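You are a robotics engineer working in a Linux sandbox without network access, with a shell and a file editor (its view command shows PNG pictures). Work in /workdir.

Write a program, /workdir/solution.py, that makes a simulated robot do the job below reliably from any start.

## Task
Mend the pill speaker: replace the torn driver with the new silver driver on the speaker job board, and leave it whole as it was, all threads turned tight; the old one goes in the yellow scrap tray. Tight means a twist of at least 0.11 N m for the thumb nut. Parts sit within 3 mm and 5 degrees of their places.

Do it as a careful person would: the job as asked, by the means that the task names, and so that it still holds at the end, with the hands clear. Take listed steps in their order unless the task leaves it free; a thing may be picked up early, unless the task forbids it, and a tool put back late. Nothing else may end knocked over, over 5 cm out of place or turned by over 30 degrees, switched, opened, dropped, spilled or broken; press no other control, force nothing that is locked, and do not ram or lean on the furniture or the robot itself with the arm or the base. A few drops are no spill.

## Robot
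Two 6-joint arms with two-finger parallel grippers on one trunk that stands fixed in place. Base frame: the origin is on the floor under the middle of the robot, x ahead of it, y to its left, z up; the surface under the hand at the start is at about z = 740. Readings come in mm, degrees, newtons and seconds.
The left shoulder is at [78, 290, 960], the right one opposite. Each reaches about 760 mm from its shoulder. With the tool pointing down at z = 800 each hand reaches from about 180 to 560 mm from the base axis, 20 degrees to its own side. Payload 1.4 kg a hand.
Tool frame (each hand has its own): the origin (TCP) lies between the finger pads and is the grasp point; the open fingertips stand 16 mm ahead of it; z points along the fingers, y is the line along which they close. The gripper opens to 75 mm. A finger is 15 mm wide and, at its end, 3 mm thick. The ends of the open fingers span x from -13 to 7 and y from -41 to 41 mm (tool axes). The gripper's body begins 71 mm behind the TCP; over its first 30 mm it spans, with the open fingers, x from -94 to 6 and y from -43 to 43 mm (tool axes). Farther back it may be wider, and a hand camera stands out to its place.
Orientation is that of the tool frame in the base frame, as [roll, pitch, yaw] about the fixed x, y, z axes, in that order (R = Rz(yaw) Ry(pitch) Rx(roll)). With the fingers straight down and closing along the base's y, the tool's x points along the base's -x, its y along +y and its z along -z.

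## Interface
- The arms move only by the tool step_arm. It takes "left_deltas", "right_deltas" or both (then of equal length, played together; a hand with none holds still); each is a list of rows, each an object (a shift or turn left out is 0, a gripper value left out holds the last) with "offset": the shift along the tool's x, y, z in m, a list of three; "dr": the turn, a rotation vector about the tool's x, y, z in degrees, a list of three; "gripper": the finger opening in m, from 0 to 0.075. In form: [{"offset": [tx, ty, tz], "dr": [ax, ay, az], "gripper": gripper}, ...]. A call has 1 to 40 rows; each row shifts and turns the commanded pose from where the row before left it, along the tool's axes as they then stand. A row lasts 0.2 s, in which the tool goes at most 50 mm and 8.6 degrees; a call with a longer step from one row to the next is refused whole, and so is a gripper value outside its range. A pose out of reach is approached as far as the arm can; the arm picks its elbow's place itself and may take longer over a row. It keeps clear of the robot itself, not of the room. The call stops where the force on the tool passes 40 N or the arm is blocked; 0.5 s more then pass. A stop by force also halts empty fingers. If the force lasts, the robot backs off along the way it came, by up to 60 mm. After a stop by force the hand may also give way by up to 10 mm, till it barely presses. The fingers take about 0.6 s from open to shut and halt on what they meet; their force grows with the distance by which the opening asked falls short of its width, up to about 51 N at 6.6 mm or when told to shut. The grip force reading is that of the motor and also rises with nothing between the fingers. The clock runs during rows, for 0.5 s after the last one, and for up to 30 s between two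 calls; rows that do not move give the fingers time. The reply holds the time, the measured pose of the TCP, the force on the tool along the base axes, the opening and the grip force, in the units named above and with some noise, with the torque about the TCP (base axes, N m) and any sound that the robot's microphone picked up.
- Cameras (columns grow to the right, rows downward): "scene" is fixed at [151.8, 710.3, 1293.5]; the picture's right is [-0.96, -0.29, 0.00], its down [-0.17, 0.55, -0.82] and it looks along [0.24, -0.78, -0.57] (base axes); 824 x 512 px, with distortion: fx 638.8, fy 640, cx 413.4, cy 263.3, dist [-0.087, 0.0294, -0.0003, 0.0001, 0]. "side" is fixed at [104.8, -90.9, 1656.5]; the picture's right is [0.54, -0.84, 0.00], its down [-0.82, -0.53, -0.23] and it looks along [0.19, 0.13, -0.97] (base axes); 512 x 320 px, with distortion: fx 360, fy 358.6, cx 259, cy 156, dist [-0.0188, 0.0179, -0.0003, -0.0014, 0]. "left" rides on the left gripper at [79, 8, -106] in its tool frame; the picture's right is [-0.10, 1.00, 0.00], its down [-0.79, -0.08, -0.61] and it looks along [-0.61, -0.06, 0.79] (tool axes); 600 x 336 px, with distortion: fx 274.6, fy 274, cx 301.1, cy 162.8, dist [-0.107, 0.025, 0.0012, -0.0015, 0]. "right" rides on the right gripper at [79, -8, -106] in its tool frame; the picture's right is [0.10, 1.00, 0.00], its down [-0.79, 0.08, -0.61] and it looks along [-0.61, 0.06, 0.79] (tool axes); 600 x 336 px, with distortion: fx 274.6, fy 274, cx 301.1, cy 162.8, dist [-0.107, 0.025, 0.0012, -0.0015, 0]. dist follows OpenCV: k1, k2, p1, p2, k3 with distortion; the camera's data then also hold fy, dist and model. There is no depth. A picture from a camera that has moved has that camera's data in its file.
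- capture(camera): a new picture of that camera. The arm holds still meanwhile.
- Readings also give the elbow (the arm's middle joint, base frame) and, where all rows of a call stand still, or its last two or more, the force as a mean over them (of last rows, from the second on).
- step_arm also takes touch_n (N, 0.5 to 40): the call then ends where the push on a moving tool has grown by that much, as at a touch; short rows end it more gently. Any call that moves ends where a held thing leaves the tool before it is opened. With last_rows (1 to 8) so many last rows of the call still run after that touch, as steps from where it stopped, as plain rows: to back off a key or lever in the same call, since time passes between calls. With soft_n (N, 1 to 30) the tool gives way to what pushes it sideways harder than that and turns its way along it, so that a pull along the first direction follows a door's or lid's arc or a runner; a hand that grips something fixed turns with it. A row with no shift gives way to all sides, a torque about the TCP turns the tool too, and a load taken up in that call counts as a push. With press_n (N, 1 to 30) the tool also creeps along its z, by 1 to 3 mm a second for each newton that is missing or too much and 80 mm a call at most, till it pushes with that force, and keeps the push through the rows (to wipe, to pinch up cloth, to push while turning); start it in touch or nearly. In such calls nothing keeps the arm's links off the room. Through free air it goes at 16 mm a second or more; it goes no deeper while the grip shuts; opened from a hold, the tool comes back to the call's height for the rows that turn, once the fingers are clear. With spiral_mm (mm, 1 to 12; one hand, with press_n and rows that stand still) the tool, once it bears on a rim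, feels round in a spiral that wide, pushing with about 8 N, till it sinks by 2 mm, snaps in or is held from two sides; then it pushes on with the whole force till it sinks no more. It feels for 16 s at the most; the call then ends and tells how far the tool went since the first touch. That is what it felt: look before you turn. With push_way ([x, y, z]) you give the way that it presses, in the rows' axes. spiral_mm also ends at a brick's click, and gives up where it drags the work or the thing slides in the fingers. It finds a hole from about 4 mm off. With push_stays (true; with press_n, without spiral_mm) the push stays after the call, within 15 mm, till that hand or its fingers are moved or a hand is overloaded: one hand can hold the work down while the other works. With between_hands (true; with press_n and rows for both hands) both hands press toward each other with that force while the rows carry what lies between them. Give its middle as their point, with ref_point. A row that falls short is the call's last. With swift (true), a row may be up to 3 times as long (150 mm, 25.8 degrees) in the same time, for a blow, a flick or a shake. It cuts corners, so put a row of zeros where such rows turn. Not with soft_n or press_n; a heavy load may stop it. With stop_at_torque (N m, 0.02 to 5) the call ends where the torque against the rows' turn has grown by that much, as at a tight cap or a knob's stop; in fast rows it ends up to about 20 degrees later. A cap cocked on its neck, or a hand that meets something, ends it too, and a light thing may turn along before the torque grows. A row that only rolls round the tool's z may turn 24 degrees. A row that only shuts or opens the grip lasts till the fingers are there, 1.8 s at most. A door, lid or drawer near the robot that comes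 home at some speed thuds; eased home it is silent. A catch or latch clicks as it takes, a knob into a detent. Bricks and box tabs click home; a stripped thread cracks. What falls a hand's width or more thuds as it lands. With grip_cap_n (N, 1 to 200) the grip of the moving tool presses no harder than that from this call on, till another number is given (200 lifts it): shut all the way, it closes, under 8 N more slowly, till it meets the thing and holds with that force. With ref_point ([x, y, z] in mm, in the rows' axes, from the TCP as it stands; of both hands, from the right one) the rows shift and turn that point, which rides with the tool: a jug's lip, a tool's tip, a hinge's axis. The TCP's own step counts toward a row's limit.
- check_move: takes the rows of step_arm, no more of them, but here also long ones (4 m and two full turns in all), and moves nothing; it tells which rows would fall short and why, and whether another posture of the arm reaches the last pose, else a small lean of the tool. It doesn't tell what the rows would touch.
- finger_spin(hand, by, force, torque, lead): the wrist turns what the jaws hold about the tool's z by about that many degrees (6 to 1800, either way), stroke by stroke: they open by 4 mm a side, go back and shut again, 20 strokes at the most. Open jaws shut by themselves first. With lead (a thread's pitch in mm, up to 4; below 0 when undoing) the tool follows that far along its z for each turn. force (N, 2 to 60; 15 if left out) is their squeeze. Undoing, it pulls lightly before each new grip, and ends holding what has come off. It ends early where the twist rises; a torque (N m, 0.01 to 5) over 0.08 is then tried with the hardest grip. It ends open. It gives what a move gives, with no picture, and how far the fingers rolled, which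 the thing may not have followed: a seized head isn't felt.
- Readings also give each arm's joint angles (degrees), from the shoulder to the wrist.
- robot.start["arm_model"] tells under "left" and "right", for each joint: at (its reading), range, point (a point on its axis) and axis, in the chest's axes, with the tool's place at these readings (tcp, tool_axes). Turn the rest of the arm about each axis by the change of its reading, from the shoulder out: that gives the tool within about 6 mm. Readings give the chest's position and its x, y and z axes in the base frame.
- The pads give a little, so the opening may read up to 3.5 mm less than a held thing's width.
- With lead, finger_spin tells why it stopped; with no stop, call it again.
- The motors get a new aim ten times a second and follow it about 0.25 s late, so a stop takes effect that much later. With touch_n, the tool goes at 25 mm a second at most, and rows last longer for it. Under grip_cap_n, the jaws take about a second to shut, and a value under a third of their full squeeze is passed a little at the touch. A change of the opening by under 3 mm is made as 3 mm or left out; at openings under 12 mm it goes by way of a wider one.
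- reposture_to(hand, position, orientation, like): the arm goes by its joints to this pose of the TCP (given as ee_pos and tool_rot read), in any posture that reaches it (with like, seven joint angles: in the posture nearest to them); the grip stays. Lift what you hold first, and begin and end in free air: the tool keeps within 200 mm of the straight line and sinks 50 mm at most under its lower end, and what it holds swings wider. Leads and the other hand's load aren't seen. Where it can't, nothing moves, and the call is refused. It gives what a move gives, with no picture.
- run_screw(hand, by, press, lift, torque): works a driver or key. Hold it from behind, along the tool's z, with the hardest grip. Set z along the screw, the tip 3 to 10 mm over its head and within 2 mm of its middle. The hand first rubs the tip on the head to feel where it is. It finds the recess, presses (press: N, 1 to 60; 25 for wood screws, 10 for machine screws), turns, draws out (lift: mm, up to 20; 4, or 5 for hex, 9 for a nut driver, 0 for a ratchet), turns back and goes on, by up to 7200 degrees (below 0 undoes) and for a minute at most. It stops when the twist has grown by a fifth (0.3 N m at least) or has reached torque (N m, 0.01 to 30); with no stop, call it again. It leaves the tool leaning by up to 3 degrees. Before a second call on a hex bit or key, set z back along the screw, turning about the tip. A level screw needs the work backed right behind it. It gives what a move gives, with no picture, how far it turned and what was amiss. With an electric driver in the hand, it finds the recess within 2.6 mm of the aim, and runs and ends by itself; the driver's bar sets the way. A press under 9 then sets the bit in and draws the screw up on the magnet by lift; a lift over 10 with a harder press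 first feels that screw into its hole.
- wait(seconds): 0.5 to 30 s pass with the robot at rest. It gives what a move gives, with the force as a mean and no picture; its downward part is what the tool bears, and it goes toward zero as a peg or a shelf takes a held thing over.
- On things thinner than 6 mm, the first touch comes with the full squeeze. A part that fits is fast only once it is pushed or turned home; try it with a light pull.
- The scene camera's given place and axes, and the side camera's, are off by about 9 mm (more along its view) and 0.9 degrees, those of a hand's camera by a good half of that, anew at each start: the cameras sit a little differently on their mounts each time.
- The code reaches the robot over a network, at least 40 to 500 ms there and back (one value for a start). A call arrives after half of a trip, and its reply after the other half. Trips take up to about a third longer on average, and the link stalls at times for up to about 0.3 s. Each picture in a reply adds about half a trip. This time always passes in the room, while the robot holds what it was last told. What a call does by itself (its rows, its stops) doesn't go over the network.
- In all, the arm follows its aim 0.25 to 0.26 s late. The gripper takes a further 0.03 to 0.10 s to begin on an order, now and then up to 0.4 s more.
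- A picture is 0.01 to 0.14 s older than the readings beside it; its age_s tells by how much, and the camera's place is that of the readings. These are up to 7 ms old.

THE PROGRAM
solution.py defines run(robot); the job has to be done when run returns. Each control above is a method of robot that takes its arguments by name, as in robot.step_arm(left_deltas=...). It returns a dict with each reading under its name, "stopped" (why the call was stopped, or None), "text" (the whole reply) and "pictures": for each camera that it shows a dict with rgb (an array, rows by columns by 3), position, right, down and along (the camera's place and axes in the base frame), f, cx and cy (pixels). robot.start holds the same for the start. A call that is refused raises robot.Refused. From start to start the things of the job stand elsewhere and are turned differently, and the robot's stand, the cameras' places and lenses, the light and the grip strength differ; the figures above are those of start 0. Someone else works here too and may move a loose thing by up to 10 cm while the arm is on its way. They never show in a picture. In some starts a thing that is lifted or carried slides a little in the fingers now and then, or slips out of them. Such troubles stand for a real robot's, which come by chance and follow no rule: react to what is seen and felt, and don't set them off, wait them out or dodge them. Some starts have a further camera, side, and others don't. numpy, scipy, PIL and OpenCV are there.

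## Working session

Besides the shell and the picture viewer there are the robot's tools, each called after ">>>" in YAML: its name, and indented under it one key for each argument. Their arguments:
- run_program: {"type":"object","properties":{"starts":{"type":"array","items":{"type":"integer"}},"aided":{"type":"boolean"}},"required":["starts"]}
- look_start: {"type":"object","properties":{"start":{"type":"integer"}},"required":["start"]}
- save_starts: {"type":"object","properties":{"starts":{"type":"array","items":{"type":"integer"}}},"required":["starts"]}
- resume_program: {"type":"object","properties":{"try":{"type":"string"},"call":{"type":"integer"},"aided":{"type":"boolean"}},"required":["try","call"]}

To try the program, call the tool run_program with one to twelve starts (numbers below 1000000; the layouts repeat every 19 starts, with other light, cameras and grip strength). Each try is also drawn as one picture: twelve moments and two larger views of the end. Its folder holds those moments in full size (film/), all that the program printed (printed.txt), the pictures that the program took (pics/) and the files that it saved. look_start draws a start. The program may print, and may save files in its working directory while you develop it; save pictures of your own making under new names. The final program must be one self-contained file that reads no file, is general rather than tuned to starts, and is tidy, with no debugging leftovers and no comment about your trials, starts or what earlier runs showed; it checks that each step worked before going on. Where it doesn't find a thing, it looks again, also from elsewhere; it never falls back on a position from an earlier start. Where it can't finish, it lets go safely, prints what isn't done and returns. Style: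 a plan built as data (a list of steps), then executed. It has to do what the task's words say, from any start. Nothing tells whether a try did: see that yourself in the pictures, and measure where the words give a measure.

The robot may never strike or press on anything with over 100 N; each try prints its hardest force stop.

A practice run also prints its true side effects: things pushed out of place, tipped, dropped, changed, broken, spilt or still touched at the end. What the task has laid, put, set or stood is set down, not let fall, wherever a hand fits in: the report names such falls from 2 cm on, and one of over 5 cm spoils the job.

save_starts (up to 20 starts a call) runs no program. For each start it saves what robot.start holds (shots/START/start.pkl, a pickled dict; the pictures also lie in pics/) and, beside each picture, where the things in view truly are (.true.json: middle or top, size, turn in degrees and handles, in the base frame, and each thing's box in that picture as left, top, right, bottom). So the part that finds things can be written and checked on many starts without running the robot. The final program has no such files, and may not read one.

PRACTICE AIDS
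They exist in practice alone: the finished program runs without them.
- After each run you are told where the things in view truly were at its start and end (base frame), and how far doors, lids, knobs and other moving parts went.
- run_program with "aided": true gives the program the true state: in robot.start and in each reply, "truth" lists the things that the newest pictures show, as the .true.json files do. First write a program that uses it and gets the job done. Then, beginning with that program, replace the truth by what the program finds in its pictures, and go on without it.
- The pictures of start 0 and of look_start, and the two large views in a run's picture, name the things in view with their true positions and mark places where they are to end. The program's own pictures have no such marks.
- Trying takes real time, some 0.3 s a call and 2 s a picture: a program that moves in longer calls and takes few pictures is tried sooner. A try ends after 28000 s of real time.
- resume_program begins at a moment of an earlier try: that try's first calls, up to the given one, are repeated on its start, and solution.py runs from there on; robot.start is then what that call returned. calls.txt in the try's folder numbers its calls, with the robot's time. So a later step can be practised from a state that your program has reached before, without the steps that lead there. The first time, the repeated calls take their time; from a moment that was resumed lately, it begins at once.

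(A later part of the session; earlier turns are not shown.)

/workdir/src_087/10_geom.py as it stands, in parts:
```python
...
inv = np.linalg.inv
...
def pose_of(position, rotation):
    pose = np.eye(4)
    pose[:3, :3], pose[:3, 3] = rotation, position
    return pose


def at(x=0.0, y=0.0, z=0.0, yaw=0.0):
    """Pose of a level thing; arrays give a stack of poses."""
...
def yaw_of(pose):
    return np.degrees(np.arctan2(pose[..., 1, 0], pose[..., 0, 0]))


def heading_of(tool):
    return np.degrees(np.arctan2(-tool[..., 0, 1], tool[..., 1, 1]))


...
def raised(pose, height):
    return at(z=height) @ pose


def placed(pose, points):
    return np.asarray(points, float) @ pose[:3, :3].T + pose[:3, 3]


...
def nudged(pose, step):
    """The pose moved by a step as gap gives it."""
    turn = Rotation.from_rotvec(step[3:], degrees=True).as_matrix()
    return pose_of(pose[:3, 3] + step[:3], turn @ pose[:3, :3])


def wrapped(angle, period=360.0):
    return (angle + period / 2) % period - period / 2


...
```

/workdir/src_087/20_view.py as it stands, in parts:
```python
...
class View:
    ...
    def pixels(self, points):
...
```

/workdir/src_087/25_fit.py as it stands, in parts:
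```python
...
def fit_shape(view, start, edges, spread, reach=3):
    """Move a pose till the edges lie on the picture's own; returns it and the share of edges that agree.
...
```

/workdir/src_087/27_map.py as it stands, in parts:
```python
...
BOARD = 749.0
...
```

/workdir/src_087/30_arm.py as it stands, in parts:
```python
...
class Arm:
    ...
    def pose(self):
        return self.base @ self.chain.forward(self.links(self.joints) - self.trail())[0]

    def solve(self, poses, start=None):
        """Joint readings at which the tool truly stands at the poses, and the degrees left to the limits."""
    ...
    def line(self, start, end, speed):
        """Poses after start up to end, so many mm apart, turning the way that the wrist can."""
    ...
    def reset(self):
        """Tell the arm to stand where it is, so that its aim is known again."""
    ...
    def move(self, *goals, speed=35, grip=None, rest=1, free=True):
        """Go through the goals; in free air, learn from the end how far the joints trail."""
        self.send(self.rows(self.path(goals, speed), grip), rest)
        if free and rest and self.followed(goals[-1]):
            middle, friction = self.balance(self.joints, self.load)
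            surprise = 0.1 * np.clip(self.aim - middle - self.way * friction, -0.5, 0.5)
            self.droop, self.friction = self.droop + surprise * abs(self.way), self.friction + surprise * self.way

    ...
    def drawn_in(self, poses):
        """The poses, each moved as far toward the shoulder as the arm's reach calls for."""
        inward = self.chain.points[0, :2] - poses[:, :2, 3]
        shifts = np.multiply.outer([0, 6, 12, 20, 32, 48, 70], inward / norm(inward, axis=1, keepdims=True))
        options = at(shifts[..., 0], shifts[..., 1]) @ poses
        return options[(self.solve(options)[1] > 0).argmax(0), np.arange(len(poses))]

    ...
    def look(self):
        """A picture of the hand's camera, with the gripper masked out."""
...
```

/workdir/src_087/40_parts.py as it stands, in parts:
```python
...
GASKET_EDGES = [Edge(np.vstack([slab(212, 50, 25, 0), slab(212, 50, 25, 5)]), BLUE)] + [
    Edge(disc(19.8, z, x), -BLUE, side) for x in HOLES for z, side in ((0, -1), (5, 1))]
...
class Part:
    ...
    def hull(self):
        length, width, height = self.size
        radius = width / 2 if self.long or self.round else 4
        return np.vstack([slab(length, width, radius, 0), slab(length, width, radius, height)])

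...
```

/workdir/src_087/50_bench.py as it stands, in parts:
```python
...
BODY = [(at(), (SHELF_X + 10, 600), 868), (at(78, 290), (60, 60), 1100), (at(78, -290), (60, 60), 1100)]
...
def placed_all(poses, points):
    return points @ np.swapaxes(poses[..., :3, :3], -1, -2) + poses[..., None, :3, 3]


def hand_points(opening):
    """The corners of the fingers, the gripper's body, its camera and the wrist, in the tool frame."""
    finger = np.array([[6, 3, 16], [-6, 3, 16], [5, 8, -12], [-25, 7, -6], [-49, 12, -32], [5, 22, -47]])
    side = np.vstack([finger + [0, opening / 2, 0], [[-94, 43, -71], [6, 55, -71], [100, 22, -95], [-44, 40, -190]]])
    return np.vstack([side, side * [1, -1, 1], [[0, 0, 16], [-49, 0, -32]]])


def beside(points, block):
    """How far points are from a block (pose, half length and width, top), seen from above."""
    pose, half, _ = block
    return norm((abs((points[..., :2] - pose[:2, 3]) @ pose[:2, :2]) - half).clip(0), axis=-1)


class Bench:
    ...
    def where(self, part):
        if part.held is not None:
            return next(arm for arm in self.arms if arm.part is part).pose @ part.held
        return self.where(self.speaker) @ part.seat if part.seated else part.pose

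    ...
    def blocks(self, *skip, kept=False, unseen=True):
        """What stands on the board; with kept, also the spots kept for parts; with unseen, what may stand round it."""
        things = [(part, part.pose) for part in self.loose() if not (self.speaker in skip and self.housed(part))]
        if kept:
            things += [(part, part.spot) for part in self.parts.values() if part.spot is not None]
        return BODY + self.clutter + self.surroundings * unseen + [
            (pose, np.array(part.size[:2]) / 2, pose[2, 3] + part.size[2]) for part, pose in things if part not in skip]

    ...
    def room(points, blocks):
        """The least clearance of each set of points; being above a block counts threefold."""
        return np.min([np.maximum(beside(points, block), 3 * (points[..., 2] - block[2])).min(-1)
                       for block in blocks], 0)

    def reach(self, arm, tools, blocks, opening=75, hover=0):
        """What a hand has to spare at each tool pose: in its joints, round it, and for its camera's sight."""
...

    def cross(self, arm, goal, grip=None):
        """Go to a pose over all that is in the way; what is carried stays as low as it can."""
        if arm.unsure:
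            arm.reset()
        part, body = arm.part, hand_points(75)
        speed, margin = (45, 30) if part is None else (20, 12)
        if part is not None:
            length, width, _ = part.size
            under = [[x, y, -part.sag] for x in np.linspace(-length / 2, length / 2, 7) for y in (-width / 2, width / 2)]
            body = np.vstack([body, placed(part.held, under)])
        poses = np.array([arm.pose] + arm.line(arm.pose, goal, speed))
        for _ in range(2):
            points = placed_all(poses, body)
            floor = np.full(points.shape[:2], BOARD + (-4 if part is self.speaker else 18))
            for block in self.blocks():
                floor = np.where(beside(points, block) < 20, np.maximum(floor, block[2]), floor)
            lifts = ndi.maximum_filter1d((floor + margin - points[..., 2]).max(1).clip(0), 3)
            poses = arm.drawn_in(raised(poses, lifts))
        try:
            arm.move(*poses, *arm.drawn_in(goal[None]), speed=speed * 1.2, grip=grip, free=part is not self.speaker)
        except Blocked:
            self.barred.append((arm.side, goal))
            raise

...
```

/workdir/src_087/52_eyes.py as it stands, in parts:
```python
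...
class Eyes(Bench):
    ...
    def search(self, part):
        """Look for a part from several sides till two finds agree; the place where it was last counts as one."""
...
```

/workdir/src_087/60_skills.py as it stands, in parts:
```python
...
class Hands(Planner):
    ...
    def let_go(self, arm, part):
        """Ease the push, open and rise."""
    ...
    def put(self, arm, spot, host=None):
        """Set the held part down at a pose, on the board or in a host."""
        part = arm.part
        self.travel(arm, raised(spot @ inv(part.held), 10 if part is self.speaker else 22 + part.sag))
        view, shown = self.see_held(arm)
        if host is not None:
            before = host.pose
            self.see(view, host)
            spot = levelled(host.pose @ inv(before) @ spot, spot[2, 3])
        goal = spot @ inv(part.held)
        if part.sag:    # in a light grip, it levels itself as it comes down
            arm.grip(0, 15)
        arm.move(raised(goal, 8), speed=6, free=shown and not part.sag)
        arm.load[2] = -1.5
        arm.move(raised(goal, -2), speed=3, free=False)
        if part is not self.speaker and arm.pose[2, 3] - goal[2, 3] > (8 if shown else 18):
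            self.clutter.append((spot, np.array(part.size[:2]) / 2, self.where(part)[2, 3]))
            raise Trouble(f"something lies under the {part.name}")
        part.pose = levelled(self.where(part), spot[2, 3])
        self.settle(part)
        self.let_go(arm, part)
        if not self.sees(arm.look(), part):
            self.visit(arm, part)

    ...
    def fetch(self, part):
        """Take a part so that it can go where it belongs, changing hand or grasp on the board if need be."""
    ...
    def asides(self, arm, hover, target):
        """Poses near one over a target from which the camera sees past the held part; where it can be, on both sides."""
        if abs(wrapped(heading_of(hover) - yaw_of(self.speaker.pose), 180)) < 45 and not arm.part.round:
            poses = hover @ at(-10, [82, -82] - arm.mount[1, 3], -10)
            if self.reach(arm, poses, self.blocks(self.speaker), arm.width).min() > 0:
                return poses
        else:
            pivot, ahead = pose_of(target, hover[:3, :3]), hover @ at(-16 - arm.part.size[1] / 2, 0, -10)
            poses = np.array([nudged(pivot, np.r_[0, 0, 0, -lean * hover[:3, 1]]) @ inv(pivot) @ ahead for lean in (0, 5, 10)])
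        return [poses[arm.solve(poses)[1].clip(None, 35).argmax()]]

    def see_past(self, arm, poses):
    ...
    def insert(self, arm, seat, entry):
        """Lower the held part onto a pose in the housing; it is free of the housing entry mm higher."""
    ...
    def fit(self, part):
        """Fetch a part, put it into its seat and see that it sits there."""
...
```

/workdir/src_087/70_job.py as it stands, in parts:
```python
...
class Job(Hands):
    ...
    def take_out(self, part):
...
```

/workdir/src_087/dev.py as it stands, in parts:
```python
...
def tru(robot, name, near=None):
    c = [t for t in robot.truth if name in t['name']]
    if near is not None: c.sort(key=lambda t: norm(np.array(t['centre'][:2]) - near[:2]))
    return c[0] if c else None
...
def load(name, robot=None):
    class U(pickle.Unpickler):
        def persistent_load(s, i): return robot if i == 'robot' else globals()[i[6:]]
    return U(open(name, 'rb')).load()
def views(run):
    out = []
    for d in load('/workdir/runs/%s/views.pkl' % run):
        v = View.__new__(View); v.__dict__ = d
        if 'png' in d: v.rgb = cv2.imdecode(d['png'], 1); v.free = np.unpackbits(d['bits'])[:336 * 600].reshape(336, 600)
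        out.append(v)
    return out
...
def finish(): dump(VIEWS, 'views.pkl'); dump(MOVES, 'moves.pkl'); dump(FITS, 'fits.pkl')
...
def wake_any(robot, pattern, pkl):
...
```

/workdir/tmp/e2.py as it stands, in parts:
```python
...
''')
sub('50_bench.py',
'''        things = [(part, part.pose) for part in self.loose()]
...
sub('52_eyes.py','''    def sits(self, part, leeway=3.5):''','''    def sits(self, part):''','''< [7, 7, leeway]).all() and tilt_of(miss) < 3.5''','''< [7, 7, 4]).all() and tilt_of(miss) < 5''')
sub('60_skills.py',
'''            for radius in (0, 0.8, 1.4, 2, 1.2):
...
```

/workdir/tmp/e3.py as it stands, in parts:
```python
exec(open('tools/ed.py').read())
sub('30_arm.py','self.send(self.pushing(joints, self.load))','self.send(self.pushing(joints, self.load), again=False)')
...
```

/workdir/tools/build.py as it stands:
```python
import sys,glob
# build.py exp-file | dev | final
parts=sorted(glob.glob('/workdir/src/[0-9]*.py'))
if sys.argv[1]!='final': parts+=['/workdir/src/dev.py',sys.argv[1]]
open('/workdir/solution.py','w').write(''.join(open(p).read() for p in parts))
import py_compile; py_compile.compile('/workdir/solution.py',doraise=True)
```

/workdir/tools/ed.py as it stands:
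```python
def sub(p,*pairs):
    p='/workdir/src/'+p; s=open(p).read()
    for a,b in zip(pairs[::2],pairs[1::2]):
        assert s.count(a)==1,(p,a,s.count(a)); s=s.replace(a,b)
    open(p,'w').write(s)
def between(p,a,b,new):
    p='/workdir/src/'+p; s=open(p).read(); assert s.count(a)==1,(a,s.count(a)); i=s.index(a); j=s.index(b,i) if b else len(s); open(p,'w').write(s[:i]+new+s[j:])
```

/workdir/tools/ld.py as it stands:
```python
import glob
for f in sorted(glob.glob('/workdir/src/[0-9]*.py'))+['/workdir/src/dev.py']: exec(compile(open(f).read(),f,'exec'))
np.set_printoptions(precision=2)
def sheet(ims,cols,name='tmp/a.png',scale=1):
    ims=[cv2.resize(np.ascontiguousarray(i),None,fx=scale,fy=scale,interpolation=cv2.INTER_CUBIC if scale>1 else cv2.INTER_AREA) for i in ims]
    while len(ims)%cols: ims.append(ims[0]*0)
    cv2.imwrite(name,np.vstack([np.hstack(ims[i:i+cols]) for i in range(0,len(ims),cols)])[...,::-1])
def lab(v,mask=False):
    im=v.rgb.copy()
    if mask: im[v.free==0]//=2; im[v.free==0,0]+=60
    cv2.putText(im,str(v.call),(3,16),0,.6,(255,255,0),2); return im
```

```bash
cd /workdir && cat runs/092_start80/rub.txt; echo; cat src/55_plan.py
```

```text
 0 c382 [272.0, 167.0] -88.0 1.7/3  rock8 0.2/0*  [273.0, 167.0] -88.0 end [785.0, 790.0]
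 1 c452 [273.0, 167.0] -88.0 0.7/0*  [273.0, 167.0] -88.0 end [785.0, 790.0]
 2 c518 [274.0, 167.0] -88.0 2.4/3  rock8 2.2/3 0.4/0*  [274.0, 167.0] -88.0 end [785.0, 790.0]
 3 c590 [274.0, 167.0] -87.0 1.4/3  walk 1.5/3 0.3/1 2.2/2 2.2/3 0.1/0*  [274.0, 167.0] -87.0 end [785.0, 790.0]
 4 c668 [275.0, 168.0] -88.0 0.4/0*  [275.0, 168.0] -88.0 end [785.0, 790.0]


# ---------------------------------------------------------------- choosing places, arms and grasps

Way = namedtuple("Way", "ease arm grasp pose jaws", defaults=[None])     # jaws: width and opening, if not as usual
# The two hands at the grille, in the speaker's frame: as close together as they can be, and farther apart.
STANCES = [(hand_at(-38 - 3 * k, 0, 18, 0, 30), hand_at(40 + 3 * k, 0, 51, 180, 49 + 2 * k)) for k in range(4)]
(HOLD, PULL), HOLD_OUT, PULL_OUT = STANCES[0], at(-35, 0, 65), at(30, 0, 40)


def effort(start, poses):
    """What a carry from a pose to each of some poses costs, in units of ease."""
    return norm(poses[:, :2, 3] - start[:2, 3], axis=1) / 80 + abs(wrapped(yaw_of(poses) - yaw_of(start))) / 60


class Planner(Eyes):
    """Where the speaker is worked on, where its parts wait, and which hand takes them how."""

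    def __init__(self, robot):
        super().__init__(robot)
        self.pending = [self.parts[name] for name in ("grille", "gasket", "plate", "torn driver", "new driver",
                                                      "first nut", "second nut")]     # these may yet need a spot
        self.horizon = 655      # so far from its shoulder, an arm can still look into the grille's holes

    def spots(self, part, blocks):
        """The free poses for a part on the board, and the room round each."""
        (pose, half), step = self.board, 15 if part.long else 20
        grid = np.meshgrid(*(np.arange(-size, size, step) for size in half), np.arange(0, 360, 15 if part.long else 30))
        poses, (spine, radius) = pose @ at(grid[0].ravel(), grid[1].ravel(), 0, grid[2].ravel()), part.spine()
        points = placed_all(poses, spine)
        room = np.minimum(self.room(points, blocks) - radius, self.inside(points).min(-1) - radius + 12)
        return poses[room > 4], room[room > 4]

    def ways(self, part, poses, host=None):
        """For each arm and grasp that can hold a part at one of the poses, in a host or on the board: the best."""
        blocks, housed, found = self.blocks(part, host), host is self.speaker, {}
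        for arm in [self.worker] if housed else self.arms:
            for heading in part.headings:
                for lean in (0,) if housed else (0, 15, 28):
                    grasp = part.grasp(heading, lean)
                    ease = self.reach(arm, poses @ grasp, blocks, part.opening, part.hover) - lean / 4
                    if housed and "driver" in part.name:
                        ease[abs(wrapped(heading_of(poses @ grasp) - yaw_of(host.pose), 180)) > 45] = -90
                    if ease.max() > -10:
                        found[arm.side, heading, lean] = Way(ease.max(), arm, grasp, poses[ease.argmax()])
        return found

    def takers(self, part):
        """The ways of taking a part from where it is."""
        if part is self.grille and part.seated:
            _, holder, frame = self.pull()
            return {"pull": Way(EASY, holder.other, inv(self.where(part)) @ frame @ PULL, None)}
        return self.ways(part, self.where(part)[None], self.speaker if self.housed(part) else None)

    def givers(self, part):
        """The ways of bringing a part to where it belongs in the end."""
        if part.name == "torn driver":
            return self.ways(part, self.tray.pose @ at(z=4, yaw=np.arange(0, 360, 30)), self.tray)
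        seat = self.parts["torn driver"].seat if part.seat is None else part.seat
        turns = [0] if part.long else np.arange(0, 360, 90)
        return self.ways(part, self.speaker.pose @ seat @ at(yaw=turns), self.speaker)

    def resting_place(self, part, takers, givers, kept=True):
        """The best spot that one of the takers reaches and one of the givers too, as a way; None if there is none.

        With kept, it stays off the spots that are kept for other parts."""
        blocks = self.blocks(part, kept=kept)
        spots, room = self.spots(part, blocks)
        if not (len(spots) and takers and givers):
            return None
        tables = {}
        for key, way in {**takers, **givers}.items():
            tables[key] = self.reach(way.arm, spots @ way.grasp, blocks, part.opening, part.hover)
        there, onward = (np.array([np.minimum(way.ease, tables[key]) for key, way in ways.items()])
                         for ways in (takers, givers))
        ease = np.minimum(room, np.minimum(there.max(0), onward.max(0)))
        costs = effort(self.where(part), spots) + (0 if part.spot is None else effort(part.spot, spots).clip(0, 1.5))
        best = (ease + (room.clip(0, 45) + there.max(0) + onward.max(0)) / 8 - costs).argmax()
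        way = list(takers.values())[there[:, best].argmax()]
        return way._replace(ease=ease[best], pose=spots[best]) if ease[best] > -10 else None

    def last_resort(self, part, givers):
        """A way of taking a part that lies badly, by any handle, leaning more and closer to things; or None."""
        blocks, leans = self.blocks(part, self.housed(part) and self.speaker, unseen=False), np.arange(-24, 37, 12)
        found = []
        for arm, (heading, along, across) in product(self.arms, part.handles()):
            grasps = np.array([part.grasp(heading, lean, along) for lean in leans])
            tools = self.where(part) @ grasps
            eases = self.reach(arm, tools, blocks, across + 13, part.hover)
            eases -= (abs(along) + abs(leans) + 200 * abs(tools[:, 2, 1])) / 15
            found.append(Way(eases.max(), arm, grasps[eases.argmax()], None, (across, across + 13)))
        return next((way for way in sorted(found, key=lambda way: -way.ease) if way.ease > -30
                     and self.resting_place(part, {"odd": way._replace(ease=EASY)}, givers, False)), None)

    @staticmethod
    def direct(takers, givers):
        """The best way that both takes a part and brings it to its place, or None."""
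        shared = [way._replace(ease=min(way.ease, takers[key].ease)) for key, way in givers.items() if key in takers]
        return max(shared, key=lambda way: way.ease, default=None)

    def allot(self, order):
        """Keep a spot for each part that will need one, in that order; returns the ease of the tightest."""
        routes = [(part, self.takers(part), self.givers(part)) for part in order]
        for _ in range(2):
            eases = [EASY]
            for part, takers, givers in routes:
                way = self.direct(takers, givers) if "driver" in part.name else None
                if way is None or way.ease < 6:
                    way = self.resting_place(part, takers, givers)
                    part.spot = None if way is None else way.pose
                    eases.append(-90 if way is None else way.ease if part.long else way.ease + 10)
                else:
                    part.spot = None
            if min(eases) >= EASY - 2 or min(eases) < -10:
                break
        return min(eases)

    def keep_spots(self, spots=None):
        for part in self.pending:
            part.spot = spots and spots[part.name]

    def kept_spots(self):
        return {part.name: part.spot for part in self.pending}

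    def reallot(self):
        """See that the kept spots still do, else allot them anew in other orders; returns the ease of the tightest."""
        long, small = ([part for part in self.pending if part.long == kind] for kind in (True, False))
        results = [(self.allot(self.pending), self.kept_spots())]
        for order in permutations(long):
            if results[-1][0] > 6:
                break
            self.keep_spots()
            results.append((self.allot([*order, *small]), self.kept_spots()))
        ease, spots = max(results, key=lambda result: result[0])
        self.keep_spots(spots)
        return ease

    def pulls(self, places):
        """For either arm as the holder: the ease of drawing the grille off at each place, and the frames for it."""
        blocks = self.blocks(self.speaker)
        for holder in self.arms:
            frames = places @ at(yaw=180 * (places[:, 1, 0] * holder.sign > 0))
            eases = [self.reach(holder, frames @ HOLD, blocks), self.reach(holder, frames @ HOLD_OUT @ HOLD, blocks) + 6,
                     self.reach(holder.other, frames @ PULL, blocks, hover=60),
                     self.reach(holder.other, frames @ PULL_OUT @ PULL, blocks) + 6]
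            yield np.min(eases, 0), holder, frames

    def pull(self):
        options = [(ease[0], holder, frames[0]) for ease, holder, frames in self.pulls(self.speaker.pose[None])]
        return max(options, key=lambda option: (option[0] > 0) * (30 * (option[1] is self.holder) + option[0]))

    def carries(self, places):
        """For each place, the best way of carrying the speaker there, and its ease."""
        speaker, blocks = self.speaker, self.blocks(self.speaker)
        ways = [way for way in self.takers(speaker).values() if way.arm.learned]
        table = np.array([np.minimum(way.ease, self.reach(way.arm, places @ way.grasp, blocks, hover=speaker.hover))
                          for way in ways] + [np.full(len(places), -90)])
        return [(ways + [None])[index] for index in table.argmax(0)], table.max(0)

    def choose_place(self):
        """Choose the place for the speaker, the arm that works in it, and the spots for its parts."""
        start, blocks = self.speaker.pose, self.blocks(self.speaker)
        places, room = self.spots(self.speaker, blocks)
        near = abs(wrapped(yaw_of(places) - yaw_of(start))) < 70
        places, room = np.vstack([start[None], places[near]]), np.r_[EASY, room[near]]
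        costs = effort(start, places) + 3 * (np.arange(len(places)) > 0)
        room[1:] = np.minimum(room[1:], self.carries(places[1:])[1] + 12)
        for arm in (arm for arm in self.arms if not arm.learned):
            room = np.minimum(room, (self.horizon - norm(places[:, :2, 3] - arm.chain.points[0, :2], axis=1)) / 2)
        studs = placed_all(places, np.array([[x, 0, 63] for x in STUDS])).reshape(-1, 3)
        pulls = [(ease, holder) for ease, holder, _ in self.pulls(places)] if self.grille in self.pending else [(EASY, None)]
        options = []
        for worker in self.arms:
            sweeps = self.reach(worker, hand_at(*studs.T, worker.bearing(studs)), blocks, 36, 47).reshape(-1, 2).min(1)
            for ease, holder in pulls:
                ease = np.minimum(np.minimum(room, sweeps), ease)
                options += [(ease[k] - costs[k], ease[k], k, worker, holder) for k in np.nonzero(ease > 3)[0]]
        tried = []
        for bound, ease, k, self.worker, self.holder in sorted(options, key=lambda option: -option[0]):
            if len(tried) == 14 or tried and bound < max(item[0] for item in tried) + 1:
                break
            if not any(effort(place, places[k:k + 1])[0] < 0.6 and roles == (self.worker, self.holder)
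                       for _, place, roles, _ in tried):
                self.speaker.pose = places[k]
                self.keep_spots()
                ease = min(ease, self.allot(self.pending))
                tried.append((ease - costs[k], places[k], (self.worker, self.holder), self.kept_spots()))
        self.speaker.pose = start
        if not tried:
            raise Trouble("there is no room to work on the speaker")
        _, place, (self.worker, self.holder), spots = max(tried, key=lambda item: item[0])
        self.keep_spots(spots)
        return place
```

```bash
cd /workdir && cat tools/ed.py && python - <<'E'
exec(open('tools/ed.py').read())
sub('60_skills.py','''        if abs(wrapped(heading_of(hover) - yaw_of(self.speaker.pose), 180)) < 45 and not arm.part.round:
            poses = hover @ at(-10, [82, -82] - arm.mount[1, 3], -10)
            if self.reach(arm, poses, self.blocks(self.speaker), arm.width).min() > 0:
                return poses
        else:
            pivot, ahead = pose_of(target, hover[:3, :3]), hover @ at(-16 - arm.part.size[1] / 2, 0, -10)
            poses = np.array([nudged(pivot, np.r_[0, 0, 0, -lean * hover[:3, 1]]) @ inv(pivot) @ ahead for lean in (0, 5, 10)])
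        return [poses[arm.solve(poses)[1].clip(None, 35).argmax()]]
''','''        part = arm.part
        if abs(wrapped(heading_of(hover) - yaw_of(self.speaker.pose), 180)) < 45 and not part.round:
            poses = hover @ at(-10, [82, -82] - arm.mount[1, 3], -10)
            ease = np.minimum(self.reach(arm, poses, self.blocks(self.speaker), arm.width),
                              self.room(placed_all(poses @ part.held, part.hull()), BODY) - 5)
            if ease.max() > 0:
                return poses[ease > 0]
        else:
            pivot, ahead = pose_of(target, hover[:3, :3]), hover @ at(-16 - part.size[1] / 2, 0, -10)
            poses = np.array([nudged(pivot, np.r_[0, 0, 0, -lean * hover[:3, 1]]) @ inv(pivot) @ ahead for lean in (0, 5, 10)])
        poses = self.cleared(arm, poses)
        return [poses[arm.solve(poses)[1].clip(None, 35).argmax()]]
''')
between('50_bench.py','''    def cross(self''','''        try:
            arm.move(*poses''','''    def cleared(self, arm, poses):
        """The poses, raised till the hand and its load are over all that is near; a load stays as low as it can."""
        part, body = arm.part, hand_points(75)
        if part is not None:
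            length, width, _ = part.size
            under = [[x, y, -part.sag] for x in np.linspace(-length / 2, length / 2, 7) for y in (-width / 2, width / 2)]
            body = np.vstack([body, placed(part.held, under)])
        for _ in range(2):
            points = placed_all(poses, body)
            floor = np.full(points.shape[:2], BOARD + (-4 if part is self.speaker else 18))
            for block in self.blocks():
                floor = np.where(beside(points, block) < 20, np.maximum(floor, block[2]), floor)
            lifts = (floor + (30 if part is None else 12) - points[..., 2]).max(1).clip(0)
            poses = arm.drawn_in(raised(poses, ndi.maximum_filter1d(lifts, 3)))
        return poses

    def cross(self, arm, goal, grip=None):
        """Go to a pose over all that is in the way."""
        if arm.unsure:
            arm.reset()
        part = arm.part
        speed = 45 if part is None else 20
        poses = self.cleared(arm, np.array([arm.pose] + arm.line(arm.pose, goal, speed)))
''')
E
sed -n '/def cleared/,/def park/p' src/50_bench.py
cat > exp/e44.py <<'E'
def rolled(p, r): return np.array([q @ nudged(np.eye(4), np.array([0, 0, 0, s, 0, 0.])) for q, s in zip(p, r)])
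def cyc(roll, y, x):
    t = np.linspace(0, 2 * np.pi, 13)
    return rolled(at(x + 0 * t, y * np.cos(t), -1 + 0 * t), -roll * np.sin(t))
def run(robot):
    b = wake_any(robot, '087*', 's12'); part = b.parts['gasket']; self = b
    out = open('rub.txt', 'w'); rng = np.random.default_rng(1)
    def state():
        arm.look(); g = tru(b.robot, 'gasket'); ok = g['foot_top_z'][1] <= 790
        print(' %.1f/%d%s' % (height(), g['foot_top_z'][1] - 790, '*' if ok else ''), end='', file=out, flush=True); return ok
    def height(): return arm.pose[2, 3] - (self.speaker.pose @ seat @ inv(part.held))[2, 3]
    try:
      for trial in range(6):
        way = b.fetch(part)
        arm, seat = way.arm, part.seat @ at(yaw=90 * round(yaw_of(inv(self.speaker.pose @ part.seat) @ way.pose) / 90))
        b.insert(arm, seat, part.entry)
        mid = self.speaker.pose @ seat; h = tru(b.robot, 'housing')
        print('\n', trial, 'c%d' % b.robot.calls, h['centre'][:2], h['yaw'], end='', file=out)
        arm.load[2] = -3; arm.move(mid @ inv(part.held), speed=3, free=False); h0 = height()
        ok = state()
        for x in (0, 2, -2, 2, -2, 0, 0):
            arm.move(*raised(mid, h0) @ cyc(8, 2, x) @ inv(part.held), speed=20, free=False)
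            ok = state()
        h = tru(b.robot, 'housing'); print(' ', h['centre'][:2], h['yaw'], end='', file=out)
        part.pose = self.where(part); b.let_go(arm, part); part.seated = True
        arm.look(); print(' end', tru(b.robot, 'gasket')['foot_top_z'], end='', file=out)
        b.pending.append(part); b.take_out(part)
        d = b.parts['new driver']; d.pose = b.where(d); d.seated = False; s = d.seat; d.seat = s @ at(*rng.uniform(-1.2, 1.2, 2)); b.fit(d); d.seated = True; d.seat = s
    except Trouble as t: print(t)
    finally: finish()
E
python tools/build.py exp/e44.py
```

```text
def sub(p,*pairs):
    p='/workdir/src/'+p; s=open(p).read()
    for a,b in zip(pairs[::2],pairs[1::2]):
        assert s.count(a)==1,(p,a,s.count(a)); s=s.replace(a,b)
    open(p,'w').write(s)
def between(p,a,b,new):
    p='/workdir/src/'+p; s=open(p).read(); assert s.count(a)==1,(a,s.count(a)); i=s.index(a); j=s.index(b,i) if b else len(s); open(p,'w').write(s[:i]+new+s[j:])
    def cleared(self, arm, poses):
        """The poses, raised till the hand and its load are over all that is near; a load stays as low as it can."""
        part, body = arm.part, hand_points(75)
        if part is not None:
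            length, width, _ = part.size
            under = [[x, y, -part.sag] for x in np.linspace(-length / 2, length / 2, 7) for y in (-width / 2, width / 2)]
            body = np.vstack([body, placed(part.held, under)])
        for _ in range(2):
            points = placed_all(poses, body)
            floor = np.full(points.shape[:2], BOARD + (-4 if part is self.speaker else 18))
            for block in self.blocks():
                floor = np.where(beside(points, block) < 20, np.maximum(floor, block[2]), floor)
            lifts = (floor + (30 if part is None else 12) - points[..., 2]).max(1).clip(0)
            poses = arm.drawn_in(raised(poses, ndi.maximum_filter1d(lifts, 3)))
        return poses

    def cross(self, arm, goal, grip=None):
        """Go to a pose over all that is in the way."""
        if arm.unsure:
            arm.reset()
        part = arm.part
        speed = 45 if part is None else 20
        poses = self.cleared(arm, np.array([arm.pose] + arm.line(arm.pose, goal, speed)))
        try:
            arm.move(*poses, *arm.drawn_in(goal[None]), speed=speed * 1.2, grip=grip, free=part is not self.speaker)
        except Blocked:
            self.barred.append((arm.side, goal))
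            raise

    def park(self, arm):
```

>>> resume_program:
  try: "087_start84"
  call: 363
  aided: true

```text
start 84: the program ran to its end; ended at 1280 s after 256 calls; force stops 0; side effects: none; picture: runs/093_start84/film.png
truly, at the start (base frame, mm): pill speaker housing middle [415.0, 34.0, 776.0], turned -79.0 degrees; silver driver middle [354.0, 247.0, 762.0], turned 63.0 degrees; pill speaker grille middle [415.0, 34.0, 790.0], turned -79.0 degrees; yellow scrap tray top [250.0, -116.0, 753.0], turned 54.0 degrees; scrap tray middle [250.0, -116.0, 759.0], turned -126.0 degrees; speaker job board middle [312.0, -7.0, 744.0], turned -89.0 degrees; parts rest middle [217.0, -8.0, 756.0], turned -89.0 degrees; solder reel middle [181.0, -390.0, 754.0], turned -85.0 degrees; speaker leaflet middle [613.0, -61.0, 873.0], turned -95.0 degrees; solder reel middle [181.0, -476.0, 754.0], turned -94.0 degrees; wooden caddy middle [421.0, -480.0, 762.0], turned -90.0 degrees; blue cloth middle [597.0, 334.0, 762.0], its own corners [[616.0, 272.0, 741.0], [536.0, 241.0, 758.0], [568.0, 397.0, 741.0], [738.0, 289.0, 760.0]], 19% lying open
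truly, at the end (base frame, mm): pill speaker housing middle [369.0, -81.0, 776.0], turned -87.0 degrees; silver driver middle [367.0, -33.0, 775.0], turned 93.0 degrees; silver driver middle [372.0, -129.0, 775.0], turned -86.0 degrees; driver gasket middle [296.0, -264.0, 751.0], turned -165.0 degrees; clamp plate middle [447.0, -113.0, 755.0], turned -90.0 degrees; thumb nut middle [279.0, -217.0, 754.0], turned 177.0 degrees; thumb nut middle [416.0, -316.0, 754.0], turned 78.0 degrees; pill speaker grille middle [372.0, 114.0, 768.0], turned -45.0 degrees; torn driver middle [253.0, -114.0, 766.0], turned -156.0 degrees; yellow scrap tray top [251.0, -116.0, 753.0], turned 54.0 degrees; scrap tray middle [251.0, -116.0, 759.0], turned -126.0 degrees; solder reel middle [181.0, -390.0, 754.0], turned -85.0 degrees; wooden caddy middle [421.0, -480.0, 762.0], turned -90.0 degrees; solder reel middle [181.0, -476.0, 754.0], turned -94.0 degrees; speaker job board middle [312.0, -7.0, 744.0], turned -89.0 degrees; parts rest middle [217.0, -8.0, 756.0], turned -89.0 degrees
woke 087_start84 363 0.5
the gasket isn't between the fingers
```

```bash
cd /workdir && cat runs/093*/rub.txt; echo
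```

```text
 0 c387 [369.0, -81.0] -87.0 2.5/2 2.5/2 1.8/3 1.6/3 1.5/3 1.4/3 1.4/3 1.4/3  [369.0, -81.0] -87.0 end [785.0, 793.0]
 1 c473 [369.0, -81.0] -87.0 1.4/3 0.2/0* 0.3/0* 0.2/0* -0.2/0* -0.1/0* -0.1/0* 0.2/0*  [369.0, -81.0] -87.0 end [785.0, 790.0]
 2 c556 [369.0, -81.0] -87.0 2.1/3 1.7/3 1.9/3 1.8/3 1.5/3 1.3/3 1.4/3 0.4/1  [369.0, -81.0] -87.0 end [785.0, 790.0]
```

```bash
cd /workdir && cat tools/t67.py; cat tools/fs.py; tail -12 runs/093_start84/log.txt | cut -c1-200
```

```text
exec(open('tools/ld.py').read())
np.set_printoptions(precision=1,suppress=True,floatmode='fixed',sign=' ')
r=sys.argv[1]; F=load('runs/%s/fits.pkl'%r); V=views(r); D={v.call:v for v in V}
f=[f for f in F if f['name']=='gasket'][-1]; held=inv(D[f['call']].tool)@f['pose']
V=[v for v in V if v.call>f['call']]; rows=[]; ims=[]
def rect(v,g,cx,z,h):
    x,y=np.meshgrid(np.arange(-h,h,.2)+cx,np.arange(-h,h,.2),indexing='ij')
    return cv2.remap(v.log,v.pixels(placed(g,np.stack([x,y,0*x+z],-1))).astype(np.float32),None,cv2.INTER_CUBIC)
for v in V:
    g,ag=fit_shape(v,v.tool@held,GASKET_EDGES,(1,1,2,1,2,1),5); held=inv(v.tool)@g
    c=placed(inv(g),v.pose[:3,3]); g=g@at(yaw=0 if c[0]>0 else 180)
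    t=[x for x in v.truth if 'gasket' in x['name']][0]
    rows.append((v.call,t['foot_top_z'],t['tilt'],[rect(v,g,47.8,0,17),rect(v,g,-47.8,0,17),rect(v,g,-92.8,16,8)],v.tool))
    del v.__dict__['log']
print('camera',placed(inv(g),v.pose[:3,3]))
ref=[q for q in rows if q[1][1]<=790][0]
out=[]
for c,z,t,ps,tool in rows:
    e=[]
    for p,q in zip(ps,ref[3]):
        s=cv2.matchTemplate(p,q[20:-20,20:-20],cv2.TM_CCOEFF_NORMED); e.append((np.array(np.unravel_index(s.argmax(),s.shape))-20)*.2)
    out.append('%d %d/%d%s n%s f%s s%4.1f'%(c,z[0]-785,z[1]-790,'*' if z[1]<=790 else ' ',e[0],e[1],e[2][1]))
out=[o for i,o in enumerate(out) if '*' in o or i%2==0]
n=(len(out)+2)//3
for i in range(n): print(' | '.join(out[i::n]))
# fs.py run cols scale calls... : pictures with fit (magenta)
import sys
exec(open('tools/ld.py').read())
vs={v.call:v for v in views(sys.argv[1])}; F=load('runs/%s/fits.pkl'%sys.argv[1]); ims=[]
k=float(sys.argv[3])
for c in map(int,sys.argv[4:]):
    v=vs[c]; im=cv2.resize(lab(v),None,fx=k,fy=k,interpolation=cv2.INTER_CUBIC)
    for f in F:
        if f['call']==c:
            v.free=np.unpackbits(f['free'])[:336*600].reshape(336,600)
            if f['pose'] is None: drawn(v,f['guess'],f['edges'],im,k,(255,255,0))
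            else: drawn(v,f['pose'],f['edges'],im,k)
    ims.append(im)
sheet(ims,int(sys.argv[2]))
  insert c601 t1249 right [47.3 -0.2 13.6] 0
      c603 r new driver (held)  [280.6 -28.3 822.9] 92.6 d [ 0.   0.5 -0.7  0.2 -0.   0. ] ag 0.83
      c603 r speaker  [368.7 -79.9 748.2] 92.6 d [-0.8  2.1 -0.8 -0.3 -0.1  0. ] ag 0.93
      c605 r new driver (held)  [444.7 -23.7 828.8] 92.6 d [ 0.1 -0.7  1.  -0.3 -0.1  0.1] ag 0.79
      c605 r speaker  [370.2 -80.5 748.8] 92.8 d [ 1.5 -0.6 -0.2 -0.3  0.1  0.2] ag 0.81
      c609 r new driver (held)  [367.6 -32.1 781.2] 92.5 d [-0.1  0.5 -0.6  0.4  0.1 -0.1] ag 0.83
      c615 r new driver  [367.6 -32.6 763.1] 92.6 d [ 0.2  0.3  1.2  1.   0.1 -0.1] ag 0.92
    T: housing [369.0, -81.0, 776.0] -87.0 0; silv [367.0, -33.0, 775.0] 93.0 0; silv [372.0, -129.0, 775.0] -86.0 0; gasket [315.0, -275.0, 751.0] -165.0 0; plate [447.0, -113.0, 755.0] -90.0 0; nut 
  pick c615 t1272 gasket right ease 20
      c617 r gasket  [ 309.4 -273.   748.7] 14.9 d [-4.5  2.9 -0.  -0.   0.4 -0. ] ag 0.84
      c619 r gasket  [ 295.2 -265.5  749. ] 14.9 d [-14.2   7.5   0.3   0.    0.3  -0. ] ag 0.74
   TROUBLE the gasket isn't between the fingers  @ _run_module_as_main:203/_run_code:88/<module>:75/fetch:1659/pick:1581
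```

```bash
cd /workdir && cat > tools/t69.py <<'E'
exec(open('tools/ld.py').read())
np.set_printoptions(precision=1,suppress=True,floatmode='fixed',sign=' ')
import re
r=sys.argv[1]; F=load('runs/%s/fits.pkl'%r); V=views(r); D={v.call:v for v in V}
def rect(v,g,cx,z,h):
    x,y=np.meshgrid(np.arange(-h,h,.2)+cx,np.arange(-h,h,.2),indexing='ij')
    return cv2.remap(v.log,v.pixels(placed(g,np.stack([x,y,0*x+z],-1))).astype(np.float32),None,cv2.INTER_CUBIC)
rows=[]
for l in open('runs/%s/rub.txt'%r).read().split('\n')[1:]:
  c0=int(re.search(r'c(\d+)',l)[1]); n=l.count('/')
  f=[f for f in F if f['name']=='gasket' and f['call']<c0][-1]; held=inv(D[f['call']].tool)@f['pose']
  for v in [v for v in V if v.call>c0][:n]:
    g,ag=fit_shape(v,v.tool@held,GASKET_EDGES,(1,1,2,1,2,1),5); held=inv(v.tool)@g
    c=placed(inv(g),v.pose[:3,3]); g=g@at(yaw=0 if c[0]>0 else 180)
    t=[x for x in v.truth if 'gasket' in x['name']][0]
    rows.append((v.call,t['foot_top_z'],t['tilt'],[rect(v,g,47.8,0,17),rect(v,g,-47.8,0,17),rect(v,g,-92.8,16,8)],np.degrees(g[2,0]),[rect(v,g,47.8,2,26),rect(v,g,-47.8,2,26)]))
    del v.__dict__['log']
ref=[q for q in rows if q[1][1]<=790][0]
for c,z,t,ps,tool,_ in rows:
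    e=[]
    for p,q in zip(ps,ref[3]):
        s=cv2.matchTemplate(p,q[20:-20,20:-20],cv2.TM_CCOEFF_NORMED); e.append((np.array(np.unravel_index(s.argmax(),s.shape))-20)*.2)
    print('%d %d/%d%s n%s f%s s%s pitch %.1f'%(c,z[0]-785,z[1]-790,'*' if z[1]<=790 else ' ',e[0],e[1],e[2],tool))
pick=[rows[int(i)] for i in sys.argv[2:]]
if pick: sheet([(np.exp(q[5][k])-30).clip(0,255).astype(np.uint8) for k in (0,1) for q in pick],len(pick))
E
python tools/t69.py 093_start84 0 7 9 20
```

```text
389 2/2  n[-0.4 -0.2] f[ 1.2  0.2] s[ 0.0 -1.6] pitch 0.3
391 2/2  n[-0.2 -0.4] f[ 1.4  0.8] s[-0.6  0.2] pitch 0.4
393 -1/3  n[ 0.2 -0.2] f[ 1.4  0.6] s[ 1.2 -0.6] pitch 0.1
395 0/3  n[ 0.2 -0.2] f[ 1.6  0.2] s[-0.2 -0.8] pitch -0.2
397 -1/3  n[ 0.0  0.2] f[ 1.6  0.2] s[ 0.8 -0.4] pitch -0.2
399 0/3  n[ 0.4  0.0] f[ 1.6  0.0] s[-0.2 -0.8] pitch -0.2
401 0/3  n[ 0.0  0.2] f[ 1.6  0.2] s[ 0.4 -0.6] pitch -0.1
403 -1/3  n[ 0.2 -0.2] f[ 1.6  0.2] s[ 0.4 -0.2] pitch -0.1
475 0/3  n[ 0.4 -0.2] f[ 1.4 -0.2] s[ 1.2 -0.4] pitch -0.2
477 0/0* n[ 0.0  0.0] f[ 0.0  0.0] s[ 0.0  0.0] pitch 0.6
479 0/0* n[ 0.0  0.0] f[ 0.0 -0.2] s[ 0.6 -0.2] pitch 0.6
481 0/0* n[ 0.0  0.0] f[ 0.0  0.4] s[-0.6  0.2] pitch 0.6
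483 0/0* n[ 0.8  0.4] f[ 0.6  0.4] s[ 0.8 -0.4] pitch 0.7
485 0/0* n[ 0.4  0.4] f[ 0.0  0.8] s[-0.4  0.2] pitch 0.5
487 0/0* n[ 0.2  0.4] f[ 0.2  0.6] s[ 0.6  0.2] pitch 0.6
489 0/0* n[ 0.0  0.6] f[ 0.0  0.8] s[ 1.0  0.4] pitch 0.6
558 0/3  n[ 0.0  0.4] f[ 1.2 -1.0] s[ 0.6 -0.8] pitch -0.3
560 -1/3  n[-0.4  0.4] f[ 1.4 -0.6] s[ 0.4 -0.2] pitch -0.3
562 -1/3  n[-0.4  0.6] f[ 1.4 -0.2] s[ 0.8  0.0] pitch -0.2
564 -1/3  n[-0.4  0.4] f[ 1.4 -0.2] s[-1.2  0.8] pitch -0.3
566 0/3  n[-0.2  0.4] f[ 1.4 -0.2] s[ 0.8  0.4] pitch -0.2
568 -1/3  n[-0.2  0.2] f[ 1.6 -0.2] s[-1.0  3.4] pitch -0.2
570 -1/3  n[-0.2  0.6] f[ 1.6 -0.2] s[ 0.4  0.4] pitch -0.2
572 0/1  n[ 0.0  0.6] f[ 0.0  0.2] s[-1.6  0.4] pitch 0.6
```

View /workdir/tmp/a.png

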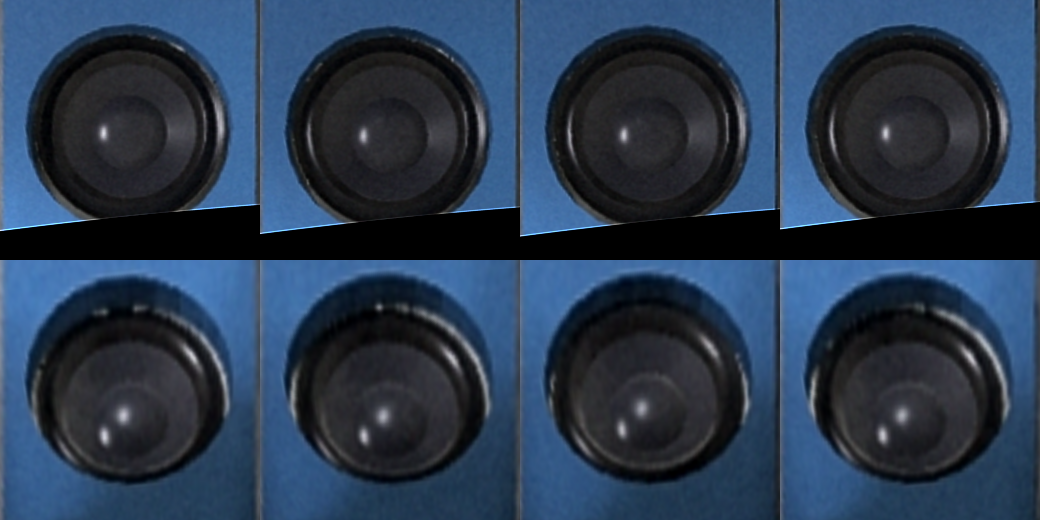

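```bash
cd /workdir && cat > exp/e45.py <<'E'
def P(x, y, z, roll, pitch, yaw=0):
    return np.array([nudged(np.eye(4), np.array(v, float)) for v in zip(*np.broadcast_arrays(x, y, z, roll, pitch, yaw))])
def rock(n):
    t = np.linspace(0, 2 * np.pi * n, 12 * n + 1)
    return P(0, 2 * np.cos(t), -1, -8 * np.sin(t), 0)
def sweep(n, ax, ay, pitch, roll=0):
    k = np.arange(n + 1); t = k / n
    return P(ax * np.sin(k * np.pi / 3), ay * np.cos(k * np.pi / 7.5), -1, -roll * np.sin(k * np.pi / 7.5), np.interp(t, [0, .06, .62, 1], [0, pitch, -pitch, 0.5]))
PATS = {'sw': [(rock(1), 3), (sweep(120, 4, 0, 2.5), 1.5), (rock(1), 3), (sweep(120, 4, 0, 2.5), 1.5)],
        'swr': [(sweep(120, 4, 2, 2.5, 4), 1.5), (sweep(120, 4, 2, 2.5, 4), 1.5)]}
def run(robot):
    b = wake_any(robot, '087*', 's12'); part = b.parts['gasket']; self = b
    out = open('rub.txt', 'w'); rng = np.random.default_rng(1)
    def state():
        arm.load[2] = -3; arm.move(raised(mid, h0 - 1) @ inv(part.held), speed=3, free=False)
        arm.look(); g = tru(b.robot, 'gasket'); ok = g['foot_top_z'][1] <= 790
        print(' %.1f/%d%s' % (height(), g['foot_top_z'][1] - 790, '*' if ok else ''), end='', file=out, flush=True); return ok
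    def height(): return arm.pose[2, 3] - (self.speaker.pose @ seat @ inv(part.held))[2, 3]
    try:
      way = b.fetch(part)
      arm, seat = way.arm, part.seat @ at(yaw=90 * round(yaw_of(inv(self.speaker.pose @ part.seat) @ way.pose) / 90))
      b.insert(arm, seat, part.entry)
      mid = self.speaker.pose @ seat; h0 = 1
      for trial in range(12):
        h = tru(b.robot, 'housing')
        print('\n', trial, 'c%d' % b.robot.calls, h['centre'][:2], h['yaw'], end='', file=out)
        for _ in range(3):
            if not state(): break
            arm.load[2] = -1.5; s = rng.choice([-1, 1]); y = rng.uniform(-3, 3)
            arm.move(*mid @ P([0, 4 * s, 4 * s, -4 * s, -4 * s, 4 * s, 4 * s], [0, y, y, -y, -y, y, y], 1, 0, [4, 4, -4, -4, 4, 4, 0]) @ inv(part.held), speed=5, free=False, rest=0)
        name = list(PATS)[trial % 2]; print(' ', name, end='', file=out)
        for poses, press in PATS[name]:
            arm.load[2] = -press
            arm.move(*raised(mid, h0) @ poses @ inv(part.held), speed=20, free=False, rest=0)
            if state(): break
    except Trouble as t: print(t)
    finally: finish()
E
python tools/build.py exp/e45.py
```

```text
(no output)
```

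>>> resume_program:
  try: "087_start84"
  call: 363
  aided: true

```text
start 84: the program ran to its end; ended at 1399 s after 195 calls; force stops 0; side effects: pill gasket is still touched; picture: runs/094_start84/film.png
truly, at the start (base frame, mm): pill speaker housing middle [415.0, 34.0, 776.0], turned -79.0 degrees; silver driver middle [354.0, 247.0, 762.0], turned 63.0 degrees; pill speaker grille middle [415.0, 34.0, 790.0], turned -79.0 degrees; yellow scrap tray top [250.0, -116.0, 753.0], turned 54.0 degrees; scrap tray middle [250.0, -116.0, 759.0], turned -126.0 degrees; speaker job board middle [312.0, -7.0, 744.0], turned -89.0 degrees; parts rest middle [217.0, -8.0, 756.0], turned -89.0 degrees; solder reel middle [181.0, -390.0, 754.0], turned -85.0 degrees; speaker leaflet middle [613.0, -61.0, 873.0], turned -95.0 degrees; solder reel middle [181.0, -476.0, 754.0], turned -94.0 degrees; wooden caddy middle [421.0, -480.0, 762.0], turned -90.0 degrees; blue cloth middle [597.0, 334.0, 762.0], its own corners [[616.0, 272.0, 741.0], [536.0, 241.0, 758.0], [568.0, 397.0, 741.0], [738.0, 289.0, 760.0]], 19% lying open
truly, at the end (base frame, mm): pill speaker housing middle [362.0, -86.0, 776.0], turned -87.0 degrees; silver driver middle [359.0, -38.0, 775.0], turned 93.0 degrees; silver driver middle [364.0, -134.0, 774.0], turned -87.0 degrees; driver gasket middle [361.0, -87.0, 788.0], turned -87.0 degrees; clamp plate middle [447.0, -113.0, 755.0], turned -90.0 degrees; thumb nut middle [278.0, -217.0, 754.0], turned 177.0 degrees; thumb nut middle [416.0, -316.0, 754.0], turned 78.0 degrees; pill speaker grille middle [372.0, 114.0, 768.0], turned -45.0 degrees; torn driver middle [253.0, -114.0, 766.0], turned -156.0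 degrees; yellow scrap tray top [250.0, -116.0, 753.0], turned 54.0 degrees; speaker job board middle [312.0, -8.0, 744.0], turned -89.0 degrees; scrap tray middle [250.0, -116.0, 759.0], turned -126.0 degrees; parts rest middle [217.0, -8.0, 756.0], turned -89.0 degrees; speaker leaflet middle [613.0, -61.0, 873.0], turned -95.0 degrees; solder reel middle [181.0, -390.0, 754.0], turned -85.0 degrees; blue cloth middle [597.0, 334.0, 762.0], its own corners [[616.0, 272.0, 741.0], [536.0, 241.0, 758.0], [568.0, 397.0, 741.0], [738.0, 289.0, 760.0]], 19% lying open
woke 087_start84 363 0.5
```

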